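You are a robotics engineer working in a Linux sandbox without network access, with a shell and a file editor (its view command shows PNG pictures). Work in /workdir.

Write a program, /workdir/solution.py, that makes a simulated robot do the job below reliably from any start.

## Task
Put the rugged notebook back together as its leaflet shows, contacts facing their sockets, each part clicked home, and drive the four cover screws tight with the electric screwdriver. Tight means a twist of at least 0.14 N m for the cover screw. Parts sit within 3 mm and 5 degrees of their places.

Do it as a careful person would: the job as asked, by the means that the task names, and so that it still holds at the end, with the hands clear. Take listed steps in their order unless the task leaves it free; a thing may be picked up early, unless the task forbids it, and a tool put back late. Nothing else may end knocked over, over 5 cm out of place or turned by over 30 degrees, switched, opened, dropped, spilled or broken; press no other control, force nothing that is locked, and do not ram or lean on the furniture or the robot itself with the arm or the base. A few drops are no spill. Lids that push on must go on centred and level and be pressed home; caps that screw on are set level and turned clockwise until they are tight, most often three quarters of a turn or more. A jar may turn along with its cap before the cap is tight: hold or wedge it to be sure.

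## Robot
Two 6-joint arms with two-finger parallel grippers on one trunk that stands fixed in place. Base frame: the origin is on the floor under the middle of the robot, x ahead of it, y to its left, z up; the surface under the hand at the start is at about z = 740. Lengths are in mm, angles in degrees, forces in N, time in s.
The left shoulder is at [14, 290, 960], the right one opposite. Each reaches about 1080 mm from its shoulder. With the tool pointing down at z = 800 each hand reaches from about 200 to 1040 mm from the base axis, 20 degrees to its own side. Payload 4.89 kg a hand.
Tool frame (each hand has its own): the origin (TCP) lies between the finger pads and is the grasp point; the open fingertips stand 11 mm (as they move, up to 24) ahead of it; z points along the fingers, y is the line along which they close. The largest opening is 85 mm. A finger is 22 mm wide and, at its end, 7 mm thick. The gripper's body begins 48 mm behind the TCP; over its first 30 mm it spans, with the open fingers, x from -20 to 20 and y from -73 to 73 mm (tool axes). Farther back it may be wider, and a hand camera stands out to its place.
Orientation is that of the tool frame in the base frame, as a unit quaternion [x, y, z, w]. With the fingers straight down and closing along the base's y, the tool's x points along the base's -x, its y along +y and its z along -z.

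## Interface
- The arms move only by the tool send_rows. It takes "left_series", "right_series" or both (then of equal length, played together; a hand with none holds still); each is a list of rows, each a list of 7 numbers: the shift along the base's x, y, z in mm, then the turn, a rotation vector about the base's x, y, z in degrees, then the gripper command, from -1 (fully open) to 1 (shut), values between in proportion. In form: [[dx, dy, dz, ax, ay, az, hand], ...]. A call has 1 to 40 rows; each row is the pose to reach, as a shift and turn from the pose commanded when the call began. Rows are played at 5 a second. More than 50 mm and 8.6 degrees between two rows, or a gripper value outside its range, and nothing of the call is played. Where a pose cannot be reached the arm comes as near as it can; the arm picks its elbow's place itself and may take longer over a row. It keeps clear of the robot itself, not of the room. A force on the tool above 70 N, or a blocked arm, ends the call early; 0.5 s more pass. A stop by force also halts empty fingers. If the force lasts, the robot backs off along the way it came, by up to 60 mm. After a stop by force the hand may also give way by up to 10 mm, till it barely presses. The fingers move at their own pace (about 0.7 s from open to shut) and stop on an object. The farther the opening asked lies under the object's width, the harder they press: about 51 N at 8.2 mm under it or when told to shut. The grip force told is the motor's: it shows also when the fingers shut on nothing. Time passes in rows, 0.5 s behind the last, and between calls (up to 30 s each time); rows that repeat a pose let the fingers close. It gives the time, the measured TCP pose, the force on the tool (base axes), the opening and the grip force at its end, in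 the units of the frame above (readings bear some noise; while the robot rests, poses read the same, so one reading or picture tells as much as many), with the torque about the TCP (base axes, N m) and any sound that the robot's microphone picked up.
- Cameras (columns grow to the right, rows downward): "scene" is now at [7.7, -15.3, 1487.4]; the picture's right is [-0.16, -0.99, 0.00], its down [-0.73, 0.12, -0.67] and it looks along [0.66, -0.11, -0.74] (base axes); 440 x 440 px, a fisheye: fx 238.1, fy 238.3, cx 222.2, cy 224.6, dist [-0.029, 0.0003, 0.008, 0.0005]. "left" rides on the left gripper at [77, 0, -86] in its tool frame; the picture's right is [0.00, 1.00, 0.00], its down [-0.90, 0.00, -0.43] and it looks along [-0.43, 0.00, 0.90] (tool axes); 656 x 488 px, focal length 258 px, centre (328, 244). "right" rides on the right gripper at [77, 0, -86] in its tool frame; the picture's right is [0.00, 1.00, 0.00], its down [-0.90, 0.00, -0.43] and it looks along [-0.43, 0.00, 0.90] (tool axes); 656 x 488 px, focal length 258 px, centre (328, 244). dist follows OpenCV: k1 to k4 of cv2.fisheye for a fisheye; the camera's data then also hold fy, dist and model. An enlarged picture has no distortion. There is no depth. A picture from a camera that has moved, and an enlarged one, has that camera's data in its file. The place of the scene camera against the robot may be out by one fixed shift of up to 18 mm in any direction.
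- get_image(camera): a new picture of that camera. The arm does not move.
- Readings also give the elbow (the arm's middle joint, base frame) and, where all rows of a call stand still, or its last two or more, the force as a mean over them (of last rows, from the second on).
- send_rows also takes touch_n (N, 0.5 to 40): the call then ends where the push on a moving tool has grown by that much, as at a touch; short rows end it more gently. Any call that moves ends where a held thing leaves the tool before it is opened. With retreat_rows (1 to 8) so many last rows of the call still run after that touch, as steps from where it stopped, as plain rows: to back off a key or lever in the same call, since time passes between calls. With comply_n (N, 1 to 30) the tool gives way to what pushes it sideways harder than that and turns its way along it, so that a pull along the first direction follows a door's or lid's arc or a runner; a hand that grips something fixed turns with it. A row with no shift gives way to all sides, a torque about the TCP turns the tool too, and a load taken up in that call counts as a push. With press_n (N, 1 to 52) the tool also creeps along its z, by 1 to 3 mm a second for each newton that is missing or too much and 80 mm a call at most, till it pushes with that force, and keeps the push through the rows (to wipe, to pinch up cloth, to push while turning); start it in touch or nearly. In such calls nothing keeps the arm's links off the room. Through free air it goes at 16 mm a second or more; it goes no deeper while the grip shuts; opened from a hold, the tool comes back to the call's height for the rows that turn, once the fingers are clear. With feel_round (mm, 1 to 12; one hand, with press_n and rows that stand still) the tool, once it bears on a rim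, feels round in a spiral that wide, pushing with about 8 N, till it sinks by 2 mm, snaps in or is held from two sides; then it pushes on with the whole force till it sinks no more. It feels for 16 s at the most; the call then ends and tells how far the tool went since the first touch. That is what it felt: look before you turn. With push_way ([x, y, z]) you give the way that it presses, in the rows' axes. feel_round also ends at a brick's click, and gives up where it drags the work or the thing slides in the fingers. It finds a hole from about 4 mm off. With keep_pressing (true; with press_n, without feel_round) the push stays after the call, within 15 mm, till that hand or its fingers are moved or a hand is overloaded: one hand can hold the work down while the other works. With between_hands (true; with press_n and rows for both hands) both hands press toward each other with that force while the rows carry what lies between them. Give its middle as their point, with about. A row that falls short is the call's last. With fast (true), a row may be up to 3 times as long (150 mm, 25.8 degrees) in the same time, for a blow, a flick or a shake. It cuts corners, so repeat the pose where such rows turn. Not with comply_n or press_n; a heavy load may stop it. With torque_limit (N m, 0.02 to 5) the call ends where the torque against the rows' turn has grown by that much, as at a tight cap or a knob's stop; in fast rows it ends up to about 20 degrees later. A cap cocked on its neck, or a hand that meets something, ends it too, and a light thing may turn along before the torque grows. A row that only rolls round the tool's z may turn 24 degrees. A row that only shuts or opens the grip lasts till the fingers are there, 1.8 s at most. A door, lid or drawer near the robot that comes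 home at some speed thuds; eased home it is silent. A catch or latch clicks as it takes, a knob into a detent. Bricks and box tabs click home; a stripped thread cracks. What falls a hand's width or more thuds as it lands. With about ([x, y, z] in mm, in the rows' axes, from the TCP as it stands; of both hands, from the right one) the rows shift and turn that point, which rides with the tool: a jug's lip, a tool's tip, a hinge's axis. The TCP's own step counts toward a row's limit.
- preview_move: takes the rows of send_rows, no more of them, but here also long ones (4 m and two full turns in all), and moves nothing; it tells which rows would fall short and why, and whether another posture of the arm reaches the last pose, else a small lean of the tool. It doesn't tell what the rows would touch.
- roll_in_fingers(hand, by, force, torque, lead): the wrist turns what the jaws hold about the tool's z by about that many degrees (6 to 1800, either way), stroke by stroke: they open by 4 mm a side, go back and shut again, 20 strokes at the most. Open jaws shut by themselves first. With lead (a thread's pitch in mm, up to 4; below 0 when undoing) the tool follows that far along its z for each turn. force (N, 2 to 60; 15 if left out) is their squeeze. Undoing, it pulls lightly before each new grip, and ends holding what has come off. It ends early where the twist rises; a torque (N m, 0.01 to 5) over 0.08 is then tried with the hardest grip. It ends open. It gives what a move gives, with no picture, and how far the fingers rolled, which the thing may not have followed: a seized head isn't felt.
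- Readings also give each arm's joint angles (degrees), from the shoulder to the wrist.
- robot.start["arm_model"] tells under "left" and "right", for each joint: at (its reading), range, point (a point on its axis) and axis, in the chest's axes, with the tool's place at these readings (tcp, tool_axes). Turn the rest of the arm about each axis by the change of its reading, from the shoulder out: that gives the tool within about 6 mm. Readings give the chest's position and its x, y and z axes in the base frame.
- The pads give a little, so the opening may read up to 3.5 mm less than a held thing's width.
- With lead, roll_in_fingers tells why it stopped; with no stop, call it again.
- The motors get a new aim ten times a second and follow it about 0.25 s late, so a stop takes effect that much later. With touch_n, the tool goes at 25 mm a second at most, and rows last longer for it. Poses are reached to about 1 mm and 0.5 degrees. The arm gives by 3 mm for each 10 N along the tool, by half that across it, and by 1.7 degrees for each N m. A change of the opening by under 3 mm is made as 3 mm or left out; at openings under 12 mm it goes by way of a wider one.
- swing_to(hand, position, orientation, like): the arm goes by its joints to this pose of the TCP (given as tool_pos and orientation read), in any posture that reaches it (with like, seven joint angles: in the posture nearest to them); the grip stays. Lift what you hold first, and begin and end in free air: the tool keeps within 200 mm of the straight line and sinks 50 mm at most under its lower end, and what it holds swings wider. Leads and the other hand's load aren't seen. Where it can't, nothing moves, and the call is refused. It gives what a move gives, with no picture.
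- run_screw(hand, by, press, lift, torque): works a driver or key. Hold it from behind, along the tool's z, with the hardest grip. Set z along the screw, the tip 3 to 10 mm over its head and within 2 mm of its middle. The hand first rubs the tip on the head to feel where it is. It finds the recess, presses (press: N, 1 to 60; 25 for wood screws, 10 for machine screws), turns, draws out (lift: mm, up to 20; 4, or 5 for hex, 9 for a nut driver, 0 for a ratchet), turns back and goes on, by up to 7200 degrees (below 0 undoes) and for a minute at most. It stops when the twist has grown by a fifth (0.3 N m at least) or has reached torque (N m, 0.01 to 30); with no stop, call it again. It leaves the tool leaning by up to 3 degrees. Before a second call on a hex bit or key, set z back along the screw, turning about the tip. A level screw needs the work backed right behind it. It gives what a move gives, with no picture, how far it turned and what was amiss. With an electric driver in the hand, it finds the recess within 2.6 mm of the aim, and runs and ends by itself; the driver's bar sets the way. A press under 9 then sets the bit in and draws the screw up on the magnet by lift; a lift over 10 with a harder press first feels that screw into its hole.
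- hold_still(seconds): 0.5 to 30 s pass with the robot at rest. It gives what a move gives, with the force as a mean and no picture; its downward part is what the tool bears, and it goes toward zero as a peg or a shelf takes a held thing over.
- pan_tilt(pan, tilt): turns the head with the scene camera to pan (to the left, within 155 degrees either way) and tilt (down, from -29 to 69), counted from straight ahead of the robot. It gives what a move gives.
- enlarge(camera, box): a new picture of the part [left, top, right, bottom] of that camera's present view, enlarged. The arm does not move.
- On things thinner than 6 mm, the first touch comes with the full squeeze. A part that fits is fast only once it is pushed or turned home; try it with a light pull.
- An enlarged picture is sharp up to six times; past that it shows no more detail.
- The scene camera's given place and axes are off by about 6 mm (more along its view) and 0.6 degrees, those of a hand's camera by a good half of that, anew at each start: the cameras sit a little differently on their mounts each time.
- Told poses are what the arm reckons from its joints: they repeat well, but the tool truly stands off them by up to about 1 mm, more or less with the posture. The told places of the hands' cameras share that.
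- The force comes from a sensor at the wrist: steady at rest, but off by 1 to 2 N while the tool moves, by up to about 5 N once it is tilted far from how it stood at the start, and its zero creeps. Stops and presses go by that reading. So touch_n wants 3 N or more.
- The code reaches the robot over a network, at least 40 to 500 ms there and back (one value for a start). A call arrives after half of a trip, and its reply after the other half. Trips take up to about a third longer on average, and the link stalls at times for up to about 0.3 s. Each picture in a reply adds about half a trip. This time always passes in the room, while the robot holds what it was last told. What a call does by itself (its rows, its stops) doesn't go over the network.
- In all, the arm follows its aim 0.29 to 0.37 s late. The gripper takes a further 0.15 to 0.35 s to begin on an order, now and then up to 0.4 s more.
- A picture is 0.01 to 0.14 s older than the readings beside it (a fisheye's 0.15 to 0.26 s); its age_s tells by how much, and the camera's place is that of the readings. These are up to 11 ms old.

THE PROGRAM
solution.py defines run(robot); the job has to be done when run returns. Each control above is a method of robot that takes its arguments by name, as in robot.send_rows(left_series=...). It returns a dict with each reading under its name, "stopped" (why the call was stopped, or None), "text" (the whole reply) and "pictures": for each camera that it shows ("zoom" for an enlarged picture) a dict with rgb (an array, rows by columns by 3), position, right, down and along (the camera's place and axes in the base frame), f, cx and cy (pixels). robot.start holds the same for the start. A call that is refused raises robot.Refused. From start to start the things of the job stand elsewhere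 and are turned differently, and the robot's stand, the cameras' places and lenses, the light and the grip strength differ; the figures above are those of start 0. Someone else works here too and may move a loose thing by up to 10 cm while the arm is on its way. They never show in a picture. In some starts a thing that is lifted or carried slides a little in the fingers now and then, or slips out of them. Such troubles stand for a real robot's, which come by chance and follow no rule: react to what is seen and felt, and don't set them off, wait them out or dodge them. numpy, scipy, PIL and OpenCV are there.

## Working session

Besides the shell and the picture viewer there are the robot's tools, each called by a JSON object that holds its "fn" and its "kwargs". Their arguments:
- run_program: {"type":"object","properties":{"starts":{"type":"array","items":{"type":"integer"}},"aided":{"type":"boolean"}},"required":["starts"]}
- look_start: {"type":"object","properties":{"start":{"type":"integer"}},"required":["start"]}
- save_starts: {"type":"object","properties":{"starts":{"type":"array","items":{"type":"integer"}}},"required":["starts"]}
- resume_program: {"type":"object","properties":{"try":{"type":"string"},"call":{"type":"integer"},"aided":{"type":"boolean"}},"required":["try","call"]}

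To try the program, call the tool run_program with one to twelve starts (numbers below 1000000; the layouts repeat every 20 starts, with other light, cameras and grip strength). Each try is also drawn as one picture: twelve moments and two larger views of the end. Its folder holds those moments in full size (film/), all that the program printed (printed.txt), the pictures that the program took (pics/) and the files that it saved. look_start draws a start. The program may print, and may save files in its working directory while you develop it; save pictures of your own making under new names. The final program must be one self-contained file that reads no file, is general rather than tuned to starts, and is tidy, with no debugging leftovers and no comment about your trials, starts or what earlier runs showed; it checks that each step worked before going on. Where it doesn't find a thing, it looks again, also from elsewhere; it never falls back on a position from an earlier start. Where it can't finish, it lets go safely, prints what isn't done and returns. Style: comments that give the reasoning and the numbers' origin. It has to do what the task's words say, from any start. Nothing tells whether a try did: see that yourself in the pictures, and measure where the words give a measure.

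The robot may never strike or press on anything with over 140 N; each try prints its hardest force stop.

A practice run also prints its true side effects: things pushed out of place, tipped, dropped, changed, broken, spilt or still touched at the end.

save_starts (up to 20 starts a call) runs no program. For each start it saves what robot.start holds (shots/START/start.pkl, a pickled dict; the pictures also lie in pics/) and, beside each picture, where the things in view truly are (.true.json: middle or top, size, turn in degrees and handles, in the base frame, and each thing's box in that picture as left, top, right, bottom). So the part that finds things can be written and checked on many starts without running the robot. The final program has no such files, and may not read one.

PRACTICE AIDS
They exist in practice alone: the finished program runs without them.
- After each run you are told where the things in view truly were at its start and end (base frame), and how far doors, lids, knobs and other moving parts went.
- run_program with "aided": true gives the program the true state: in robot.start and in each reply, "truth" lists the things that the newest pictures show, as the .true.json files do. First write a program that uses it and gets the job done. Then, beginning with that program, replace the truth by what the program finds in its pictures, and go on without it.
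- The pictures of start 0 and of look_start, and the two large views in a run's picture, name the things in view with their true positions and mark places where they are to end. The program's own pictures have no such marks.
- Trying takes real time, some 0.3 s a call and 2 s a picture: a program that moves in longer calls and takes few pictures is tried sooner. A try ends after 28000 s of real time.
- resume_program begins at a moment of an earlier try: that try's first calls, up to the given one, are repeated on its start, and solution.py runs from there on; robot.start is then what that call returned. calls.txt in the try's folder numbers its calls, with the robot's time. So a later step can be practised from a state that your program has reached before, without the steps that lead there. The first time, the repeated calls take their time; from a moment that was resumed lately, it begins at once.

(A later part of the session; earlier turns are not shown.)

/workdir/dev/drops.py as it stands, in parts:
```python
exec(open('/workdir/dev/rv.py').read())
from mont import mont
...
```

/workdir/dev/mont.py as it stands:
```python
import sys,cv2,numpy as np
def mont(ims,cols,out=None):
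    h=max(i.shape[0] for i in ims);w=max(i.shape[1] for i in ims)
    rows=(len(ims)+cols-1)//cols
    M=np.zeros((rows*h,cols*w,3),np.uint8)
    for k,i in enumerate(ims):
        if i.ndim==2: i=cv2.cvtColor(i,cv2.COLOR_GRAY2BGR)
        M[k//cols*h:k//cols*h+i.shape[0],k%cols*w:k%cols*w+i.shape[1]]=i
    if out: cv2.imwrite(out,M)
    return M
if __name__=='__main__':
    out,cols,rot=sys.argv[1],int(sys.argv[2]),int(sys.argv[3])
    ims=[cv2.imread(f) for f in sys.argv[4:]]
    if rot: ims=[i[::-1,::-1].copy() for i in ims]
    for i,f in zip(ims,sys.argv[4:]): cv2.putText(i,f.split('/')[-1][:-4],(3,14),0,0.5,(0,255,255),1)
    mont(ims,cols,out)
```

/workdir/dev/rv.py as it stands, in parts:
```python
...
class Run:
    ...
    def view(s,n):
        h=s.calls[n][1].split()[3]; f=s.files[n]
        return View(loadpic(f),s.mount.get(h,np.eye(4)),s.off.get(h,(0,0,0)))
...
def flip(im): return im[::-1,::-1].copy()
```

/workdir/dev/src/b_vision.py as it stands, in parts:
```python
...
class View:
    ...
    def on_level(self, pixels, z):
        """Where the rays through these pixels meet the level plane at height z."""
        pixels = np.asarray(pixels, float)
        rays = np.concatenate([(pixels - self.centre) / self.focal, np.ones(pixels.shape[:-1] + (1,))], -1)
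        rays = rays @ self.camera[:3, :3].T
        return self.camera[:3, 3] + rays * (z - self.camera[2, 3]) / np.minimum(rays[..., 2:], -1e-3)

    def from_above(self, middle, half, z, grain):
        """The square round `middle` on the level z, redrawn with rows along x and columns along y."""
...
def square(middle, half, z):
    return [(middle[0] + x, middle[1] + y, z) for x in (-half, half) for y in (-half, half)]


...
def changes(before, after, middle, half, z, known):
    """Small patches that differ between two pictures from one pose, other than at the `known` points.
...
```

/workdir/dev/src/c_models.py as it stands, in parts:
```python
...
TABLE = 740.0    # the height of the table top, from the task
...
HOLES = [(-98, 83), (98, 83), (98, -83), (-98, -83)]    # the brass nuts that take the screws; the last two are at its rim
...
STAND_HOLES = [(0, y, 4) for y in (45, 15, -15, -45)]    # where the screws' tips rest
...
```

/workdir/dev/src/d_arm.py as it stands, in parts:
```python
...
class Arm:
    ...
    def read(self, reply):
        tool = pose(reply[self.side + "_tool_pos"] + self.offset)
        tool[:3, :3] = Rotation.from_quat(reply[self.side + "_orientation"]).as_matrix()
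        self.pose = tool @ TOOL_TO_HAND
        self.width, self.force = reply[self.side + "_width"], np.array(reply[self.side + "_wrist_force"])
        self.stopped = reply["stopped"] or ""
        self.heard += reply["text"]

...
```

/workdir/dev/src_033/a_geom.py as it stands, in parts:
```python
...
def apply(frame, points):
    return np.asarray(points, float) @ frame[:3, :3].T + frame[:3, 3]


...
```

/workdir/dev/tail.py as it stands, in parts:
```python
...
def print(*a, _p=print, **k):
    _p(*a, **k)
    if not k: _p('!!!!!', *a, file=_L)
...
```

```bash
cd /workdir; sed -n '233,392p' runs/036_start5/log.txt | cut -c1-260 | grep -v "  search\|settle_pose\|   locate\|      fit take_screw"
```

```text
===== 4 setting screw 3 in its hole call 139
#140 t233 l r14  [430.0 559.0 1049.6 0.0 0.0 0.0] F [0.1, -0.7, 0.2] w 85.3  
#141 t237 r r16  [905.7 -92.3 885.9 1.0 -1.7 -0.1] F [-0.2, -0.7, -0.1] w 85.3  
#142 t237 enlarge right [163, 58, 480, 295] module[799, 294, 756]y-104t0 disk[806, 483, 749]y-121t0 pack[525, 382, 748]y-99t0 drive[653, 370, 771]y-177t90 cover[640, 14, 784]y-90t0 screw[857, -40, 743]y-89t77 screw[810, -81, 743]y-96t76 screw[738, 97, 780]y-88
#143 t240 r r8  [653.8 -95.4 1102.1 0.3 -0.2 -0.1] F [-0.2, 0.1, -0.1] w 85.3  
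#144 t240 enlarge right [0, 0, 420, 312] module[799, 294, 756]y-104t0 disk[806, 483, 749]y-121t0 pack[525, 382, 748]y-99t0 drive[653, 370, 771]y-177t90 cover[640, 14, 784]y-90t0 screw[857, -40, 743]y-89t77 screw[810, -81, 743]y-96t76 screw[738, 97, 780]y-88t0 
#145 t240 enlarge right [227, 0, 644, 310] module[799, 294, 756]y-104t0 disk[806, 483, 749]y-121t0 pack[525, 382, 748]y-99t0 drive[653, 370, 771]y-177t90 cover[640, 14, 784]y-90t0 screw[857, -40, 743]y-89t77 screw[810, -81, 743]y-96t76 screw[738, 97, 780]y-88t
#146 t240 enlarge right [116, 129, 365, 314] module[799, 294, 756]y-104t0 disk[806, 483, 749]y-121t0 pack[525, 382, 748]y-99t0 drive[653, 370, 771]y-177t90 cover[640, 14, 784]y-90t0 screw[857, -40, 743]y-89t77 screw[810, -81, 743]y-96t76 screw[738, 97, 780]y-8
#147 t240 enlarge right [282, 129, 530, 313] module[799, 294, 756]y-104t0 disk[806, 483, 749]y-121t0 pack[525, 382, 748]y-99t0 drive[653, 370, 771]y-177t90 cover[640, 14, 784]y-90t0 screw[857, -40, 743]y-89t77 screw[810, -81, 743]y-96t76 screw[738, 97, 780]y-8
#148 t243 r r8  [574.8 88.0 862.9 0.1 -0.0 -0.1] F [-0.6, -0.1, 0.1] w 85.3  
#149 t243 enlarge right [252, 140, 393, 246] module[799, 294, 756]y-104t0 disk[806, 483, 749]y-121t0 pack[525, 382, 748]y-99t0 drive[653, 370, 771]y-177t90 cover[640, 14, 784]y-90t0 screw[738, 97, 780]y-88t0 screw[542, 97, 780]y-90t0 screwdriver[836, 46, 899]y
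    head_near -> Fit(541.1 96.5 796.0 0.0 0.0 0.0 s0.83 v1.00) 0.0s
    find_fallen_screw -> [541.1 96.5 780.0 0.0 0.0 0.0] 0.6s
    choose -> (left,[0.0 0.0 31.2 0.0 0.0 0.0]) 0.0s
#150 t248 r r16  [429.3 -559.7 1049.3 0.2 -0.1 -0.1] F [0.2, -0.1, -0.1] w 85.3  
#151 t251 l r12  [540.8 95.7 846.3 0.0 0.0 0.1] F [0.0, -0.1, -0.6] w 20.4  
#152 t251 enlarge left [274, 212, 383, 294] module[799, 294, 756]y-104t0 disk[806, 483, 749]y-121t0 pack[525, 382, 748]y-99t0 drive[653, 370, 771]y-177t90 cover[640, 14, 784]y-90t0 screw[738, 97, 780]y-88t0 screw[542, 97, 780]y-90t0 screwdriver[836, 46, 899]y-
    head_near -> Fit(539.4 96.3 796.0 0.0 0.0 0.0 s0.86 v1.00) 0.0s
#153 t252 l r2  [539.7 95.4 825.9 0.0 -0.1 0.1] F [0.0, 0.0, -0.2] w 20.4  
#154 t255 l r10 {'touch_n': 4.0} [539.1 96.5 811.5 0.0 -0.1 0.1] F [-0.1, 0.3, 0.6] w 20.4  
#155 t257 l r4  [538.9 96.7 812.2 0.0 -0.1 0.1] F [-0.2, 0.6, 2.9] w 0.0  
#156 t259 l r4  [539.3 96.8 811.5 -0.0 0.5 0.1] F [0.0, 0.3, -0.5] w 20.1  
!!!!! Trouble in setting screw 3 in its hole: the fingers did not close on the screw.
#157 t260 l r1  [539.0 97.0 832.3 -0.0 0.5 0.1] F [0.0, 0.1, -0.7] w 20.1  
#158 t262 l r6  [615.8 14.4 1029.9 -0.0 0.3 0.1] F [0.2, 0.0, -0.7] w 85.3  
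#159 t262 enlarge left [84, 0, 570, 362] module[799, 294, 756]y-104t0 disk[806, 483, 749]y-121t0 pack[525, 382, 748]y-99t0 drive[653, 370, 771]y-177t90 cover[640, 14, 784]y-90t0 screw[857, -40, 743]y-89t77 screw[810, -81, 743]y-96t76 screw[738, 97, 780]y-88t0 
#160 t262 enlarge left [0, 0, 656, 488] module[799, 294, 756]y-104t0 disk[806, 483, 749]y-121t0 pack[525, 382, 748]y-99t0 drive[653, 370, 771]y-177t90 cover[640, 14, 784]y-90t0 screw[810, -81, 743]y-96t76 screw[738, 97, 780]y-88t0 screw[542, 97, 780]y-95t0 scr
===== 4 setting screw 3 in its hole call 160
#161 t266 l r14  [428.9 560.2 1050.2 -0.0 0.1 0.1] F [-0.1, 0.0, -0.1] w 85.3  
#162 t270 r r16  [906.4 -91.9 885.9 0.8 -1.6 -0.2] F [0.1, -0.2, -0.6] w 85.3  
#163 t270 enlarge right [163, 58, 480, 294] module[799, 294, 756]y-104t0 disk[806, 483, 749]y-121t0 pack[525, 382, 748]y-99t0 drive[653, 370, 771]y-177t90 cover[640, 14, 784]y-90t0 screw[857, -40, 743]y-89t77 screw[810, -81, 743]y-96t76 screw[738, 97, 780]y-88
#164 t273 r r8  [654.0 -96.0 1102.7 0.1 -0.2 -0.2] F [0.4, -0.1, 0.2] w 85.3  
#165 t273 enlarge right [1, 0, 418, 310] module[799, 294, 756]y-104t0 disk[806, 483, 749]y-121t0 pack[525, 382, 748]y-99t0 drive[653, 370, 771]y-177t90 cover[640, 14, 784]y-90t0 screw[857, -40, 743]y-89t77 screw[810, -81, 743]y-96t76 screw[738, 97, 780]y-88t0 
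#166 t273 enlarge right [229, 0, 645, 310] module[799, 294, 756]y-104t0 disk[806, 483, 749]y-121t0 pack[525, 382, 748]y-99t0 drive[653, 370, 771]y-177t90 cover[640, 14, 784]y-90t0 screw[857, -40, 743]y-89t77 screw[810, -81, 743]y-96t76 screw[738, 97, 780]y-88t
#167 t273 enlarge right [118, 129, 366, 314] module[799, 294, 756]y-104t0 disk[806, 483, 749]y-121t0 pack[525, 382, 748]y-99t0 drive[653, 370, 771]y-177t90 cover[640, 14, 784]y-90t0 screw[857, -40, 743]y-89t77 screw[810, -81, 743]y-96t76 screw[738, 97, 780]y-8
#168 t273 enlarge right [283, 129, 531, 313] module[799, 294, 756]y-104t0 disk[806, 483, 749]y-121t0 pack[525, 382, 748]y-99t0 drive[653, 370, 771]y-177t90 cover[640, 14, 784]y-90t0 screw[857, -40, 743]y-89t77 screw[810, -81, 743]y-96t76 screw[738, 97, 780]y-8
#169 t276 r r7  [837.1 -85.9 831.8 0.0 0.1 -0.2] F [-0.1, -0.2, 0.1] w 85.3  
#170 t277 r r2  [837.7 -85.9 823.0 -0.0 -0.1 -0.2] F [-0.3, -0.3, 0.4] w 85.3  
#171 t277 enlarge right [252, 140, 393, 246] module[799, 294, 756]y-104t0 disk[806, 483, 749]y-121t0 pack[525, 382, 748]y-99t0 drive[653, 370, 771]y-177t90 cover[640, 14, 784]y-90t0 screw[810, -81, 743]y-96t76 screw[738, 97, 780]y-88t0 screw[542, 97, 780]y-95t
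    find_fallen_screw -> [819.2 -83.6 741.6 -13.3 -75.4 -10.0] 0.6s
#172 t278 r r1  [837.6 -86.0 831.5 -0.0 -0.1 -0.2] F [-0.5, -0.1, -0.5] w 85.3  
#173 t280 r r2  [801.6 -80.9 832.3 0.0 0.2 -10.2] F [0.3, 0.5, 0.1] w 20.1  
#174 t281 r r2  [801.4 -80.8 799.5 0.0 0.2 -10.2] F [-0.3, -0.1, -0.1] w 20.1  
#175 t282 r r2  [801.8 -80.4 777.0 0.0 0.2 -10.2] F [-0.1, -0.4, 0.3] w 20.1  
#176 t285 r r10 {'touch_n': 4.0} [801.2 -80.4 763.5 0.1 -0.2 -10.2] F [-0.7, 0.0, 1.3] w 20.1  
#177 t287 r r4  [801.2 -80.5 763.7 0.1 -0.2 -10.2] F [-0.4, -0.5, 0.9] w 9.2  
#178 t288 r r3  [801.4 -80.7 779.1 0.1 -0.2 -10.2] F [0.0, -0.3, -0.2] w 9.2  
#179 t290 r r2  [800.8 -80.6 832.9 0.1 -0.2 -10.2] F [-0.3, -0.2, -0.2] w 9.2  
#180 t295 r r22  [745.2 -86.1 832.6 71.9 25.8 -70.2] F [0.7, -4.6, -2.1] w 9.2  
#181 t295 enlarge right [267, 314, 377, 395] module[799, 294, 756]y-104t0 disk[806, 483, 749]y-121t0 pack[525, 382, 748]y-99t0 drive[653, 370, 771]y-177t90 cover[640, 14, 784]y-90t0 screw[739, -69, 819]y-159t5 screw[738, 97, 780]y-88t0 screw[542, 97, 780]y-95t
      fit set_screw Fit(738.0 -70.2 780.0 -0.0 -0.0 -0.1 s1.00 v1.00) d -1.0 -1.0 -0.0 -0.0 -0.0 0.0
#182 t296 r r2  [743.9 -87.1 809.1 71.9 25.9 -70.1] F [0.5, -4.0, -2.3] w 9.2  
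#183 t300 r r19 {'touch_n': 3} [743.5 -87.1 795.5 71.9 25.9 -70.1] F [0.2, -3.8, -2.4] w 9.2 stopped in row 16 (right hand): the force on the tool changed by as mu 
#184 t302 r r4  [744.5 -86.8 795.6 71.9 25.9 -70.1] F [0.3, -3.8, -2.4] w 19.7  
#185 t303 r r2  [744.5 -87.8 840.5 71.9 25.8 -70.2] F [0.8, -4.0, -2.9] w 19.7  
#186 t303 enlarge right [270, 311, 379, 393] module[799, 294, 756]y-104t0 disk[806, 483, 749]y-121t0 pack[525, 382, 748]y-99t0 drive[653, 370, 771]y-177t90 cover[640, 14, 784]y-90t0 screw[737, -69, 780]y-161t0 screw[738, 97, 780]y-88t0 screw[542, 97, 780]y-95t
    head_near -> Fit(738.1 -69.6 788.0 -0.0 -0.0 0.0 s1.00 v1.00) 0.0s
    screw_in_hole right ->  0.0s
===== 5 setting screw 4 in its hole call 186
#187 t307 r r14  [905.6 -91.5 885.4 0.7 -1.6 -0.1] F [-0.3, -0.2, -0.4] w 84.7  
#188 t307 enlarge right [163, 59, 481, 295] module[799, 294, 756]y-104t0 disk[806, 483, 749]y-121t0 pack[525, 382, 748]y-99t0 drive[653, 370, 771]y-177t90 cover[640, 14, 784]y-90t0 screw[857, -40, 743]y-89t77 screw[738, 97, 780]y-88t0 screw[542, 97, 780]y-95t0
#189 t309 r r8  [652.6 -95.4 1103.8 0.1 -0.1 -0.1] F [-0.5, 0.5, 0.7] w 84.7  
#190 t309 enlarge right [3, 0, 417, 308] module[799, 294, 756]y-104t0 disk[806, 483, 749]y-121t0 pack[525, 382, 748]y-99t0 drive[653, 370, 771]y-177t90 cover[640, 14, 784]y-90t0 screw[857, -40, 743]y-89t77 screw[737, -69, 780]y-161t0 screw[738, 97, 780]y-88t0 
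#191 t309 enlarge right [230, 0, 642, 307] module[799, 294, 756]y-104t0 disk[806, 483, 749]y-121t0 pack[525, 382, 748]y-99t0 drive[653, 370, 771]y-177t90 cover[640, 14, 784]y-90t0 screw[857, -40, 743]y-89t77 screw[737, -69, 780]y-161t0 screw[738, 97, 780]y-88t
#192 t309 enlarge right [119, 130, 366, 314] module[799, 294, 756]y-104t0 disk[806, 483, 749]y-121t0 pack[525, 382, 748]y-99t0 drive[653, 370, 771]y-177t90 cover[640, 14, 784]y-90t0 screw[857, -40, 743]y-89t77 screw[737, -69, 780]y-161t0 screw[738, 97, 780]y-8
#193 t309 enlarge right [283, 130, 530, 314] module[799, 294, 756]y-104t0 disk[806, 483, 749]y-121t0 pack[525, 382, 748]y-99t0 drive[653, 370, 771]y-177t90 cover[640, 14, 784]y-90t0 screw[857, -40, 743]y-89t77 screw[737, -69, 780]y-161t0 screw[738, 97, 780]y-8
#194 t313 r r8  [574.4 88.8 862.7 0.1 0.2 -0.1] F [0.4, 0.0, 0.1] w 84.7  
#195 t313 enlarge right [251, 142, 392, 247] module[799, 294, 756]y-104t0 disk[806, 483, 749]y-121t0 pack[525, 382, 748]y-99t0 drive[653, 370, 771]y-177t90 cover[640, 14, 784]y-90t0 screw[738, 97, 780]y-88t0 screw[542, 97, 780]y-95t0 screwdriver[836, 46, 899]y
    head_near -> Fit(541.0 96.1 796.0 0.0 0.0 0.0 s0.89 v1.00) 0.0s
    find_fallen_screw -> [541.0 96.1 780.0 0.0 0.0 0.0] 0.7s
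    choose -> (left,[0.0 0.0 31.2 0.0 0.0 0.0]) 0.0s
#196 t317 r r16  [429.3 -560.0 1050.0 0.1 0.2 -0.1] F [-0.3, 0.4, -0.1] w 84.7  
#197 t320 l r12  [539.8 95.9 846.5 0.1 0.1 0.1] F [0.2, 0.5, 0.4] w 20.4  
#198 t320 enlarge left [272, 214, 382, 295] module[799, 294, 756]y-104t0 disk[806, 483, 749]y-121t0 pack[525, 382, 748]y-99t0 drive[653, 370, 771]y-177t90 cover[640, 14, 784]y-90t0 screw[738, 97, 780]y-88t0 screw[542, 97, 780]y-95t0 screwdriver[836, 46, 899]y-
    head_near -> Fit(539.3 96.4 795.9 0.0 0.0 0.0 s0.85 v1.00) 0.0s
#199 t322 l r2  [538.7 97.0 826.2 -0.0 0.1 0.1] F [0.4, -0.4, 0.0] w 20.4  
#200 t324 l r10 {'touch_n': 4.0} [539.2 95.9 811.5 0.0 0.0 0.1] F [0.0, -0.2, -0.1] w 20.4  
#201 t326 l r4  [539.3 95.7 812.3 0.0 0.0 0.1] F [0.0, 0.1, 2.5] w 0.0  
#202 t328 l r4  [539.4 95.8 811.4 0.0 0.0 0.1] F [-0.2, -0.6, 0.1] w 20.1  
!!!!! Trouble in setting screw 4 in its hole: the fingers did not close on the screw.
#203 t329 l r1  [539.0 95.7 832.0 0.0 0.0 0.1] F [0.3, -0.3, -0.5] w 20.1  
#204 t331 l r6  [616.4 12.8 1029.8 0.1 -0.2 0.1] F [0.0, 0.0, -0.2] w 85.3  
#205 t331 enlarge left [82, 0, 573, 365] module[799, 294, 756]y-104t0 disk[806, 483, 749]y-121t0 pack[525, 382, 748]y-99t0 drive[653, 370, 771]y-177t90 cover[640, 14, 784]y-90t0 screw[857, -40, 743]y-89t77 screw[737, -69, 780]y-161t0 screw[738, 97, 780]y-88t0 
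#206 t331 enlarge left [0, 0, 656, 488] module[799, 294, 756]y-104t0 disk[806, 483, 749]y-121t0 pack[525, 382, 748]y-99t0 drive[653, 370, 771]y-177t90 cover[640, 14, 784]y-90t0 screw[737, -69, 780]y-161t0 screw[738, 97, 780]y-88t0 screw[542, 97, 780]y-95t0 scr
===== 5 setting screw 4 in its hole call 206
#207 t336 l r14  [429.6 559.9 1049.7 -0.1 0.1 0.1] F [0.1, -0.7, -0.1] w 85.3  
#208 t340 r r16  [905.2 -92.2 885.6 0.7 -1.8 -0.1] F [0.1, 0.7, -0.2] w 84.7  
#209 t340 enlarge right [164, 58, 482, 294] module[799, 294, 756]y-104t0 disk[806, 483, 749]y-121t0 pack[525, 382, 748]y-99t0 drive[653, 370, 771]y-177t90 cover[640, 14, 784]y-90t0 screw[857, -40, 743]y-89t77 screw[738, 97, 780]y-88t0 screw[542, 97, 780]y-95t0
#210 t344 r r8  [653.1 -95.4 1103.2 -0.2 0.3 -0.1] F [0.2, 0.2, 0.1] w 84.7  
#211 t344 enlarge right [10, 0, 418, 304] module[799, 294, 756]y-104t0 disk[806, 483, 749]y-121t0 pack[525, 382, 748]y-99t0 drive[653, 370, 771]y-177t90 cover[640, 14, 784]y-90t0 screw[857, -40, 743]y-89t77 screw[737, -69, 780]y-161t0 screw[738, 97, 780]y-88t0
#212 t344 enlarge right [233, 0, 642, 304] module[799, 294, 756]y-104t0 disk[806, 483, 749]y-121t0 pack[525, 382, 748]y-99t0 drive[653, 370, 771]y-177t90 cover[640, 14, 784]y-90t0 screw[857, -40, 743]y-89t77 screw[737, -69, 780]y-161t0 screw[738, 97, 780]y-88t
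#213 t344 enlarge right [121, 132, 367, 315] module[799, 294, 756]y-104t0 disk[806, 483, 749]y-121t0 pack[525, 382, 748]y-99t0 drive[653, 370, 771]y-177t90 cover[640, 14, 784]y-90t0 screw[857, -40, 743]y-89t77 screw[737, -69, 780]y-161t0 screw[738, 97, 780]y-8
#214 t344 enlarge right [285, 132, 531, 316] module[799, 294, 756]y-104t0 disk[806, 483, 749]y-121t0 pack[525, 382, 748]y-99t0 drive[653, 370, 771]y-177t90 cover[640, 14, 784]y-90t0 screw[857, -40, 743]y-89t77 screw[737, -69, 780]y-161t0 screw[738, 97, 780]y-8
#215 t348 r r9  [924.8 -91.2 835.1 1.6 -3.6 -0.1] F [-0.2, 0.4, 0.1] w 84.7  
#216 t348 enlarge right [252, 142, 391, 246] module[799, 294, 756]y-104t0 disk[806, 483, 749]y-121t0 pack[525, 382, 748]y-99t0 drive[653, 370, 771]y-177t90 cover[640, 14, 784]y-90t0 screw[738, 97, 780]y-88t0 screw[542, 97, 780]y-95t0 screwdriver[836, 46, 899]y
#217 t349 r r2  [922.0 -61.9 835.2 2.3 -5.4 -0.1] F [0.0, 0.5, -0.4] w 84.7  
#218 t349 enlarge right [252, 142, 391, 246] module[799, 294, 756]y-104t0 disk[806, 483, 749]y-121t0 pack[525, 382, 748]y-99t0 drive[653, 370, 771]y-177t90 cover[640, 14, 784]y-90t0 screw[738, 97, 780]y-88t0 screw[542, 97, 780]y-95t0 screwdriver[836, 46, 899]y
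#219 t351 r r5  [686.1 -62.4 835.3 2.4 -5.6 -0.1] F [0.0, 0.1, -0.5] w 84.7  
#220 t353 r r5  [572.0 87.2 862.8 0.0 0.0 -0.2] F [0.4, 0.6, 0.0] w 84.7  
#221 t353 enlarge right [252, 142, 393, 247] module[799, 294, 756]y-104t0 disk[806, 483, 749]y-121t0 pack[525, 382, 748]y-99t0 drive[653, 370, 771]y-177t90 cover[640, 14, 784]y-90t0 screw[738, 97, 780]y-88t0 screw[542, 97, 780]y-95t0 screwdriver[836, 46, 899]y
    head_near -> Fit(540.5 96.0 796.0 0.0 0.0 0.0 s0.86 v1.00) 0.0s
    find_fallen_screw -> [540.5 96.0 780.0 0.0 0.0 0.0] 1.1s
    choose -> (left,[0.0 0.0 31.2 0.0 0.0 0.0]) 0.0s
#222 t357 r r16  [429.4 -560.0 1050.0 0.1 0.1 -0.1] F [0.0, 0.1, 0.2] w 84.7  
#223 t360 l r12  [539.9 95.5 845.9 0.0 0.0 0.1] F [-0.5, 0.2, -0.3] w 20.1  
#224 t360 enlarge left [273, 213, 382, 294] module[799, 294, 756]y-104t0 disk[806, 483, 749]y-121t0 pack[525, 382, 748]y-99t0 drive[653, 370, 771]y-177t90 cover[640, 14, 784]y-90t0 screw[738, 97, 780]y-88t0 screw[542, 97, 780]y-95t0 screwdriver[836, 46, 899]y-
    head_near -> Fit(539.4 96.4 796.0 0.0 0.0 0.0 s0.82 v1.00) 0.0s
#225 t362 l r2  [538.7 96.0 826.7 -0.1 -0.0 0.1] F [0.1, 0.1, 0.3] w 20.1  
#226 t364 l r10 {'touch_n': 4.0} [540.2 96.4 810.8 0.3 -0.0 -0.3] F [-0.1, -0.4, 0.3] w 20.1  
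#227 t366 l r4  [540.1 96.2 812.6 0.3 -0.1 -0.5] F [-0.3, -1.4, 3.9] w 0.0  
#228 t369 l r4  [540.2 96.2 812.7 0.3 -0.0 -0.3] F [-0.1, -0.4, -0.2] w 20.1  
!!!!! Trouble in setting screw 4 in its hole: the fingers did not close on the screw.
#229 t370 l r1  [540.3 96.2 831.2 0.3 -0.1 -0.3] F [0.0, -0.5, -0.1] w 20.1  
#230 t372 l r6  [617.0 13.5 1029.1 0.5 0.2 -0.5] F [-0.1, -0.2, -0.1] w 85.3  
#231 t372 enlarge left [77, 0, 569, 366] module[799, 294, 756]y-104t0 disk[806, 483, 749]y-121t0 pack[525, 382, 748]y-99t0 drive[653, 370, 771]y-177t90 cover[640, 14, 784]y-90t0 screw[857, -40, 743]y-89t77 screw[737, -69, 780]y-161t0 screw[738, 97, 780]y-88t0 
#232 t372 enlarge left [0, 0, 656, 488] module[799, 294, 756]y-104t0 disk[806, 483, 749]y-121t0 pack[525, 382, 748]y-99t0 drive[653, 370, 771]y-177t90 cover[640, 14, 784]y-90t0 screw[737, -69, 780]y-161t0 screw[738, 97, 780]y-88t0 screw[542, 97, 780]y-96t0 scr
===== 5 setting screw 4 in its hole call 232
```

```bash
cd /workdir; cat dev/rv.py; sed -n '92,131p' runs/036_start5/log.txt | cut -c1-120 | grep "^#"; ls runs/036_start5/pics | head -80 | tr '\n' ' '
```

```text
exec(open('/workdir/dev/dv.py').read())
import re
for f in sorted(glob.glob('/workdir/dev/src/[d-z]_*.py')): exec(compile(open(f).read(),f,'exec'))
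def T6(v):
    v=[float(x) for x in (v.split() if isinstance(v,str) else v)]; return pose(v[:3],(v[3],v[4],0))@spin(v[5])
class Run:
    def __init__(s,name):
        s.d='/workdir/runs/'+name; s.L=open(s.d+'/log.txt').read().split('\n')
        st=sorted(glob.glob(s.d+'/state*.pkl'),key=lambda f:int(re.findall(r'state(\d+)',f)[0]))
        s.st=pickle.load(open(st[-1],'rb')); s.mount=dict(zip(('left','right'),s.st['mounts'])); s.off=dict(zip(('left','right'),s.st.get('offsets',[(0,0,0)]*2))); s.N=s.st['things']['notebook']
        s.calls={int(l.split()[0][1:]):(i,l) for i,l in enumerate(s.L) if l.startswith('#')}
        fs=sorted([f for f in glob.glob(s.d+'/pics/*.png') if not os.path.basename(f).startswith('000')],key=lambda f:int(os.path.basename(f).split('_')[0]))
        ns=[n for n,(i,l) in s.calls.items() if l.split()[2] in('enlarge','get_image')]
        s.files=dict(zip(ns[::-1],fs[::-1]))
    def view(s,n):
        h=s.calls[n][1].split()[3]; f=s.files[n]
        return View(loadpic(f),s.mount.get(h,np.eye(4)),s.off.get(h,(0,0,0)))
    def hand(s,n):
        h=s.calls[n][1].split()[3][0]
        for k in range(n,0,-1):
            l=s.calls[k][1]
            if l.split()[2]==h: return T6(re.search(r' \[([-\d. ]+)\] F',l).group(1))
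    def before(s,pat):
        "call numbers of the last picture before each line that matches"
        out=[];n=None;step=None
        for l in s.L:
            if l.startswith('====='): step=int(l.split()[1])
            if l.startswith('#') and ' enlarge ' in l: n=int(l.split()[0][1:])
            if re.search(pat,l) and (not out or out[-1][0]!=n): out.append((n,step,l))
        return out
PARTS=parts_in_order()
def flip(im): return im[::-1,::-1].copy()
#63 t108 r r3  [686.5 -92.1 885.4 0.7 -2.1 0.0] F [-0.3, -0.3, 0.0] w 84.7  
#64 t110 r r6  [905.7 -92.1 884.8 0.7 -1.8 0.0] F [-0.2, -1.0, -0.5] w 84.7  
#65 t110 enlarge right [165, 58, 483, 295] module[799, 294, 756]y-104t0 disk[806, 483, 749]y-121t0 pack[525, 382, 748]y-
#66 t113 r r8  [653.7 -96.5 1102.3 0.0 0.2 0.0] F [-0.2, 0.0, -0.2] w 84.7  
#67 t113 enlarge right [6, 0, 419, 307] module[799, 294, 756]y-104t0 disk[806, 483, 749]y-121t0 pack[525, 382, 748]y-99t
#68 t113 enlarge right [232, 0, 644, 306] module[799, 294, 756]y-104t0 disk[806, 483, 749]y-121t0 pack[525, 382, 748]y-9
#69 t113 enlarge right [120, 131, 367, 315] module[799, 294, 756]y-104t0 disk[806, 483, 749]y-121t0 pack[525, 382, 748]y
#70 t113 enlarge right [284, 131, 532, 315] module[799, 294, 756]y-104t0 disk[806, 483, 749]y-121t0 pack[525, 382, 748]y
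#71 t117 r r8  [896.9 -135.9 832.8 0.0 -0.1 0.1] F [-0.1, -0.5, -0.3] w 19.7  
#72 t119 r r2  [897.0 -135.8 809.6 0.0 -0.1 0.1] F [0.2, -0.2, 0.1] w 19.7  
#73 t119 enlarge right [269, 224, 379, 305] module[799, 294, 756]y-104t0 disk[806, 483, 749]y-121t0 pack[525, 382, 748]y
#74 t120 r r2  [897.1 -135.8 789.8 0.0 -0.1 0.1] F [-0.7, -0.7, -0.1] w 19.7  
#75 t123 r r10 {'touch_n': 4.0} [896.8 -135.9 775.6 0.0 -0.1 0.1] F [-0.4, -0.1, -0.1] w 19.7  
#76 t125 r r4  [896.8 -135.9 775.7 0.0 -0.1 0.1] F [-0.3, -0.1, 0.1] w 9.2  
#77 t126 r r3  [897.2 -136.0 792.3 0.0 -0.1 0.1] F [0.1, -0.8, -0.5] w 9.2  
#78 t128 r r2  [897.3 -136.2 832.1 0.0 0.3 0.0] F [0.2, -0.4, -0.4] w 9.2  
#79 t131 r r16  [542.8 97.2 832.8 0.0 0.2 0.0] F [0.5, -0.3, -0.3] w 9.2  
#80 t131 enlarge right [269, 222, 378, 303] module[799, 294, 756]y-104t0 disk[806, 483, 749]y-121t0 pack[525, 382, 748]y
#81 t133 r r2  [542.9 96.8 817.3 -0.1 0.1 -0.0] F [0.0, -0.8, 0.2] w 9.2  
#82 t137 r r19 {'touch_n': 3} [542.6 97.9 804.2 -0.1 -0.3 0.0] F [0.1, -0.3, -0.1] w 8.8 stopped in row 17 (right hand):
#83 t139 r r4  [542.6 98.0 804.2 -0.1 -0.3 0.0] F [0.2, -0.2, -0.2] w 20.4  
#84 t140 r r2  [542.8 97.7 849.6 0.0 -0.3 0.0] F [0.1, -0.5, -0.2] w 20.4  
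#85 t140 enlarge right [268, 214, 377, 295] module[799, 294, 756]y-104t0 disk[806, 483, 749]y-121t0 pack[525, 382, 748]y
000_left.json 000_left.png 000_right.json 000_right.png 000_scene.json 000_scene.png 005_scene.json 005_scene.png 006_zoom.json 006_zoom.png 007_zoom.json 007_zoom.png 008_zoom.json 008_zoom.png 009_zoom.json 009_zoom.png 010_zoom.json 010_zoom.png 011_zoom.json 011_zoom.png 012_zoom.json 012_zoom.png 013_zoom.json 013_zoom.png 016_zoom.json 016_zoom.png 017_zoom.json 017_zoom.png 019_zoom.json 019_zoom.png 022_zoom.json 022_zoom.png 024_zoom.json 024_zoom.png 027_zoom.json 027_zoom.png 031_zoom.json 031_zoom.png 033_zoom.json 033_zoom.png 036_zoom.json 036_zoom.png 038_zoom.json 038_zoom.png 041_zoom.json 041_zoom.png 043_zoom.json 043_zoom.png 047_zoom.json 047_zoom.png 051_zoom.json 051_zoom.png 060_zoom.json 060_zoom.png 061_zoom.json 061_zoom.png 075_zoom.json 075_zoom.png 076_zoom.json 076_zoom.png 080_zoom.json 080_zoom.png 082_zoom.json 082_zoom.png 083_zoom.json 083_zoom.png 084_zoom.json 084_zoom.png 085_zoom.json 085_zoom.png 089_zoom.json 089_zoom.png 097_zoom.json 097_zoom.png 103_zoom.json 103_zoom.png 107_zoom.json 107_zoom.png 110_zoom.json 110_zoom.png 
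```

```bash
cd /workdir; cat > /tmp/t1.py <<'E'
exec(open('/workdir/dev/rv.py').read())
from mont import mont
R=Run('036_start5'); N=R.N
mid=apply(N,(0,-110,0)); ms=square(mid,130,TABLE)
ims=[]
for b,a,m in zip((67,68,69,70),(190,191,192,193),ms):
    vb,va=R.view(b),R.view(a)
    known=[*apply(N,[(*e,48) for e in HOLES[:3]]),*apply(R.st['things']['stand'],np.add(STAND_HOLES,(0,0,10)))]
    ch=changes(vb,va,m,140,TABLE,known)
    print(m,[(round(p,4),np.round(va.on_level(px,TABLE))) for p,px in ch])
    for v in (vb,va):
        d,s,g=v.from_above(m,140,TABLE,0.6); ims.append(np.uint8(flip(d).clip(0,255)))
im=np.vstack([np.hstack(ims[0::2]),np.hstack(ims[1::2])]); cv2.imwrite('/tmp/a.png',im[...,::-1])
E
cd dev; python3 /tmp/t1.py
```

```text
(np.float64(510.9807880597383), np.float64(-225.9836652426373), 740.0) [(np.float32(0.0211), array([440., -86., 740.])), (np.float32(0.025), array([ 441., -186.,  740.])), (np.float32(0.0241), array([ 441., -134.,  740.])), (np.float32(0.0247), array([ 441., -326.,  740.])), (np.float32(0.0243), array([ 441., -302.,  740.])), (np.float32(0.0243), array([ 441., -288.,  740.])), (np.float32(0.0241), array([ 441., -270.,  740.])), (np.float32(0.0252), array([ 441., -244.,  740.])), (np.float32(0.0255), array([ 441., -205.,  740.])), (np.float32(0.0255), array([ 441., -169.,  740.])), (np.float32(0.0261), array([ 441., -111.,  740.])), (np.float32(0.0253), array([ 442., -353.,  740.])), (np.float32(0.0084), array([462., -94., 740.])), (np.float32(0.0057), array([ 612., -102.,  740.])), (np.float32(0.005), array([618., -86., 740.])), (np.float32(0.0045), array([ 642., -103.,  740.])), (np.float32(0.0071), array([645., -86., 740.])), (np.float32(0.0145), array([ 651., -354.,  740.]))]
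(np.float64(510.9807880597383), np.float64(34.0163347573627), 740.0) [(np.float32(0.0101), array([440., -52., 740.])), (np.float32(0.0049), array([440., 143., 740.])), (np.float32(0.0146), array([444., -30., 740.])), (np.float32(0.0058), array([ 446., -101.,  740.])), (np.float32(0.0056), array([447., -85., 740.])), (np.float32(0.0058), array([464.,  43., 740.])), (np.float32(0.0073), array([467., -48., 740.])), (np.float32(0.0053), array([469.,  66., 740.])), (np.float32(0.0046), array([470., 129., 740.])), (np.float32(0.0054), array([473., 115., 740.])), (np.float32(0.0041), array([483.,  94., 740.])), (np.float32(0.0057), array([485.,  24., 740.])), (np.float32(0.0066), array([488., -64., 740.])), (np.float32(0.0071), array([489., -39., 740.])), (np.float32(0.0056), array([489., -22., 740.])), (np.float32(0.006), array([491.,  -3., 740.])), (np.float32(0.0047), array([ 495., -106.,  740.])), (np.float32(0.0082), array([510., 141., 740.])), (np.float32(0.009), array([511.,  30., 740.])), (np.float32(0.0044), array([511., 168., 740.])), (np.float32(0.0087), array([512.,  -6., 740.])), (np.float32(0.009), array([512.,  13., 740.])), (np.float32(0.0139), array([512.,  69., 740.])), (np.float32(0.0088), array([512., 102., 740.])), (np.float32(0.0113), array([513.,  51., 740.])), (np.float32(0.0089), array([528., 128., 740.])), (np.float32(0.0063), array([528.,  26., 740.])), (np.float32(0.0167), array([529., -79., 740.])), (np.float32(0.0061), array([539.,  -0., 740.])), (np.float32(0.0375), array([540., 108., 740.])), (np.float32(0.0162), array([540., 165., 740.])), (np.float32(0.0049), array([548., -25., 740.])), (np.float32(0.0042), array([552.,  19., 740.])), (np.float32(0.0223), array([553., 126., 740.])), (np.float32(0.0042), array([554.,  39., 740.])), (np.float32(0.0194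), array([565., -79., 740.])), (np.float32(0.004), array([566., 104., 740.])), (np.float32(0.0124), array([576.,  -3., 740.])), (np.float32(0.0212), array([577., -56., 740.])), (np.float32(0.0054), array([577.,  45., 740.])), (np.float32(0.0223), array([581., 128., 740.])), (np.float32(0.0116), array([583., -35., 740.])), (np.float32(0.022), array([583.,  20., 740.])), (np.float32(0.0105), array([583.,  65., 740.])), (np.float32(0.0064), array([583.,  91., 740.])), (np.float32(0.0324), array([584., -93., 740.])), (np.float32(0.008), array([597.,  42., 740.])), (np.float32(0.0059), array([597.,  87., 740.])), (np.float32(0.0085), array([604., 174., 740.])), (np.float32(0.011), array([607.,  -9., 740.])), (np.float32(0.0245), array([608., 127., 740.])), (np.float32(0.0183), array([613., -78., 740.])), (np.float32(0.0264), array([615., -94., 740.])), (np.float32(0.0272), array([616.,  18., 740.])), (np.float32(0.0072), array([617., 160., 740.])), (np.float32(0.0166), array([618., -56., 740.])), (np.float32(0.0226), array([629., 127., 740.])), (np.float32(0.0062), array([635.,  53., 740.])), (np.float32(0.0041), array([635., 100., 740.])), (np.float32(0.0196), array([641., -79., 740.])), (np.float32(0.0071), array([642.,  80., 740.])), (np.float32(0.0086), array([642., 153., 740.])), (np.float32(0.0093), array([646.,  -9., 740.])), (np.float32(0.0045), array([651., -26., 740.])), (np.float32(0.0183), array([651.,  18., 740.])), (np.float32(0.02), array([651.,  34., 740.]))]
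(np.float64(770.9807880597383), np.float64(-225.9836652426373), 740.0) [(np.float32(0.0066), array([ 631., -320.,  740.])), (np.float32(0.008), array([ 631., -261.,  740.])), (np.float32(0.0104), array([ 631., -128.,  740.])), (np.float32(0.0044), array([ 638., -212.,  740.])), (np.float32(0.0109), array([ 653., -352.,  740.])), (np.float32(0.0122), array([655., -95., 740.])), (np.float32(0.0043), array([ 660., -157.,  740.])), (np.float32(0.0048), array([ 663., -264.,  740.])), (np.float32(0.0106), array([ 669., -353.,  740.])), (np.float32(0.0097), array([673., -94., 740.])), (np.float32(0.0043), array([ 673., -170.,  740.])), (np.float32(0.005), array([ 676., -139.,  740.])), (np.float32(0.0047), array([ 684., -122.,  740.])), (np.float32(0.0045), array([ 687., -182.,  740.])), (np.float32(0.0105), array([693., -95., 740.])), (np.float32(0.0043), array([ 695., -246.,  740.])), (np.float32(0.0055), array([ 697., -315.,  740.])), (np.float32(0.0086), array([ 698., -299.,  740.])), (np.float32(0.0107), array([ 704., -353.,  740.])), (np.float32(0.0099), array([709., -95., 740.])), (np.float32(0.0051), array([ 721., -131.,  740.])), (np.float32(0.0057), array([ 722., -264.,  740.])), (np.float32(0.0118), array([ 732., -102.,  740.])), (np.float32(0.0144), array([ 734., -354.,  740.])), (np.float32(0.0047), array([ 734., -326.,  740.])), (np.float32(0.0046), array([ 736., -240.,  740.])), (np.float32(0.0062), array([ 742., -286.,  740.])), (np.float32(0.0137), array([ 749., -354.,  740.])), (np.float32(0.005), array([ 752., -122.,  740.])), (np.float32(0.005), array([ 753., -321.,  740.])), (np.float32(0.0046), array([ 758., -270.,  740.])), (np.float32(0.0043), array([ 759., -243.,  740.])), (np.float32(0.0112), array([760., -97., 740.])), (np.float32(0.0056), array([ 764.,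 -288.,  740.])), (np.float32(0.0044), array([ 764., -220.,  740.])), (np.float32(0.0045), array([ 769., -148.,  740.])), (np.float32(0.0063), array([ 769., -327.,  740.])), (np.float32(0.0063), array([ 771., -169.,  740.])), (np.float32(0.005), array([ 782., -194.,  740.])), (np.float32(0.0055), array([ 784., -233.,  740.])), (np.float32(0.0044), array([ 785., -255.,  740.])), (np.float32(0.0136), array([ 786., -352.,  740.])), (np.float32(0.0065), array([ 787., -112.,  740.])), (np.float32(0.0072), array([ 790., -140.,  740.])), (np.float32(0.0042), array([ 796., -291.,  740.])), (np.float32(0.0063), array([ 797., -311.,  740.])), (np.float32(0.0131), array([ 800., -366.,  740.])), (np.float32(0.0066), array([800., -86., 740.])), (np.float32(0.0058), array([ 801., -215.,  740.])), (np.float32(0.0051), array([ 805., -186.,  740.])), (np.float32(0.0056), array([ 806., -263.,  740.])), (np.float32(0.0042), array([ 812., -165.,  740.])), (np.float32(0.0068), array([ 814., -143.,  740.])), (np.float32(0.0063), array([ 816., -234.,  740.])), (np.float32(0.0045), array([ 820., -208.,  740.])), (np.float32(0.0112), array([ 821., -353.,  740.])), (np.float32(0.0062), array([ 824., -113.,  740.])), (np.float32(0.0064), array([824., -86., 740.])), (np.float32(0.0061), array([ 824., -263.,  740.])), (np.float32(0.0062), array([ 825., -330.,  740.])), (np.float32(0.0047), array([ 830., -314.,  740.])), (np.float32(0.008), array([ 835., -180.,  740.])), (np.float32(0.0123), array([ 838., -354.,  740.])), (np.float32(0.0056), array([ 840., -125.,  740.])), (np.float32(0.0045), array([ 843., -200.,  740.])), (np.float32(0.0053), array([ 844., -311.,  740.])), (np.float32(0.0052), array([ 847., -266.,  740.])), (np.float32(0.0058), array([ 855., -225.,  740.])), (np.float32(0.0157), array([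 858., -354.,  740.])), (np.float32(0.0075), array([ 859., -282.,  740.])), (np.float32(0.008), array([ 862., -158.,  740.])), (np.float32(0.0047), array([ 869., -200.,  740.])), (np.float32(0.0091), array([871., -86., 740.])), (np.float32(0.0063), array([ 878., -282.,  740.])), (np.float32(0.0053), array([ 879., -235.,  740.])), (np.float32(0.0173), array([ 879., -138.,  740.])), (np.float32(0.0042), array([ 883., -219.,  740.])), (np.float32(0.0212), array([ 886., -366.,  740.])), (np.float32(0.0058), array([ 886., -323.,  740.])), (np.float32(0.0052), array([ 886., -179.,  740.])), (np.float32(0.0196), array([ 886., -119.,  740.])), (np.float32(0.0098), array([893., -86., 740.])), (np.float32(0.0042), array([ 893., -297.,  740.])), (np.float32(0.005), array([ 895., -197.,  740.])), (np.float32(0.0047), array([ 899., -261.,  740.])), (np.float32(0.0088), array([ 901., -159.,  740.])), (np.float32(0.0058), array([ 902., -315.,  740.])), (np.float32(0.0054), array([ 905., -239.,  740.])), (np.float32(0.0151), array([ 911., -344.,  740.])), (np.float32(0.007), array([ 911., -212.,  740.])), (np.float32(0.0059), array([ 911., -186.,  740.])), (np.float32(0.0088), array([ 911., -122.,  740.])), (np.float32(0.0082), array([911., -90., 740.]))]
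(np.float64(770.9807880597383), np.float64(34.0163347573627), 740.0) [(np.float32(0.0047), array([631., 138., 740.])), (np.float32(0.0056), array([639., -67., 740.])), (np.float32(0.0082), array([639.,  49., 740.])), (np.float32(0.0055), array([640., -86., 740.])), (np.float32(0.0148), array([644.,  30., 740.])), (np.float32(0.0054), array([654., -86., 740.])), (np.float32(0.01), array([655., 170., 740.])), (np.float32(0.007), array([656., 120., 740.])), (np.float32(0.0099), array([659.,  13., 740.])), (np.float32(0.0061), array([659., -69., 740.])), (np.float32(0.0135), array([671.,  30., 740.])), (np.float32(0.0097), array([673.,  48., 740.])), (np.float32(0.0066), array([683., -69., 740.])), (np.float32(0.0119), array([688., 154., 740.])), (np.float32(0.006), array([692., -86., 740.])), (np.float32(0.0121), array([698.,  77., 740.])), (np.float32(0.016), array([701.,  30., 740.])), (np.float32(0.008), array([701., 121., 740.])), (np.float32(0.0083), array([703.,  13., 740.])), (np.float32(0.0072), array([708., -69., 740.])), (np.float32(0.0071), array([711., -87., 740.])), (np.float32(0.0098), array([713., 137., 740.])), (np.float32(0.0115), array([713., 165., 740.])), (np.float32(0.0073), array([714.,  51., 740.])), (np.float32(0.0095), array([722., 120., 740.])), (np.float32(0.0055), array([724.,  76., 740.])), (np.float32(0.0091), array([731., 174., 740.])), (np.float32(0.0188), array([744., -70., 740.])), (np.float32(0.0188), array([744., 120., 740.])), (np.float32(0.0186), array([755., 135., 740.])), (np.float32(0.009), array([759., -22., 740.])), (np.float32(0.0103), array([759.,  34., 740.])), (np.float32(0.0165), array([760., -84., 740.])), (np.float32(0.0192), array([760., -51., 740.])), (np.float32(0.0075), array([760.,   1., 740.])), (np.float32(0.0085), array([760.,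  66., 740.])), (np.float32(0.0069), array([772., 174., 740.])), (np.float32(0.0204), array([773., -66., 740.])), (np.float32(0.0113), array([773.,  -6., 740.])), (np.float32(0.0234), array([773., 119., 740.])), (np.float32(0.0129), array([774.,  39., 740.])), (np.float32(0.0129), array([775.,  26., 740.])), (np.float32(0.0125), array([775.,  54., 740.])), (np.float32(0.0148), array([789., 103., 740.])), (np.float32(0.0101), array([790.,  -9., 740.])), (np.float32(0.0058), array([791., 162., 740.])), (np.float32(0.011), array([792.,  47., 740.])), (np.float32(0.0108), array([792.,  78., 740.])), (np.float32(0.0129), array([797.,  28., 740.])), (np.float32(0.0071), array([808., 111., 740.])), (np.float32(0.0131), array([809.,  72., 740.])), (np.float32(0.0118), array([817.,  36., 740.])), (np.float32(0.0042), array([827., 129., 740.])), (np.float32(0.0067), array([830.,   3., 740.])), (np.float32(0.0068), array([832., 109., 740.])), (np.float32(0.0096), array([833.,  87., 740.])), (np.float32(0.0079), array([836.,  68., 740.])), (np.float32(0.0065), array([838.,  30., 740.])), (np.float32(0.0073), array([845.,  12., 740.])), (np.float32(0.007), array([850.,  95., 740.])), (np.float32(0.0077), array([854.,  75., 740.])), (np.float32(0.0069), array([861.,  17., 740.])), (np.float32(0.0151), array([869., 174., 740.])), (np.float32(0.0112), array([876., -38., 740.])), (np.float32(0.0075), array([877., -95., 740.])), (np.float32(0.0175), array([889., 163., 740.])), (np.float32(0.0114), array([889., 144., 740.])), (np.float32(0.0121), array([893., -18., 740.])), (np.float32(0.0209), array([894.,  87., 740.])), (np.float32(0.0177), array([895., -34., 740.])), (np.float32(0.0267), array([896., -90., 740.])), (np.float32(0.0124), array([897., 107., 740.])), (np.float32(0.0145), array([900.,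  62., 740.])), (np.float32(0.0254), array([911., -58., 740.])), (np.float32(0.0151), array([911., -18., 740.])), (np.float32(0.0117), array([911., 111., 740.])), (np.float32(0.0188), array([911., 157., 740.]))]
```

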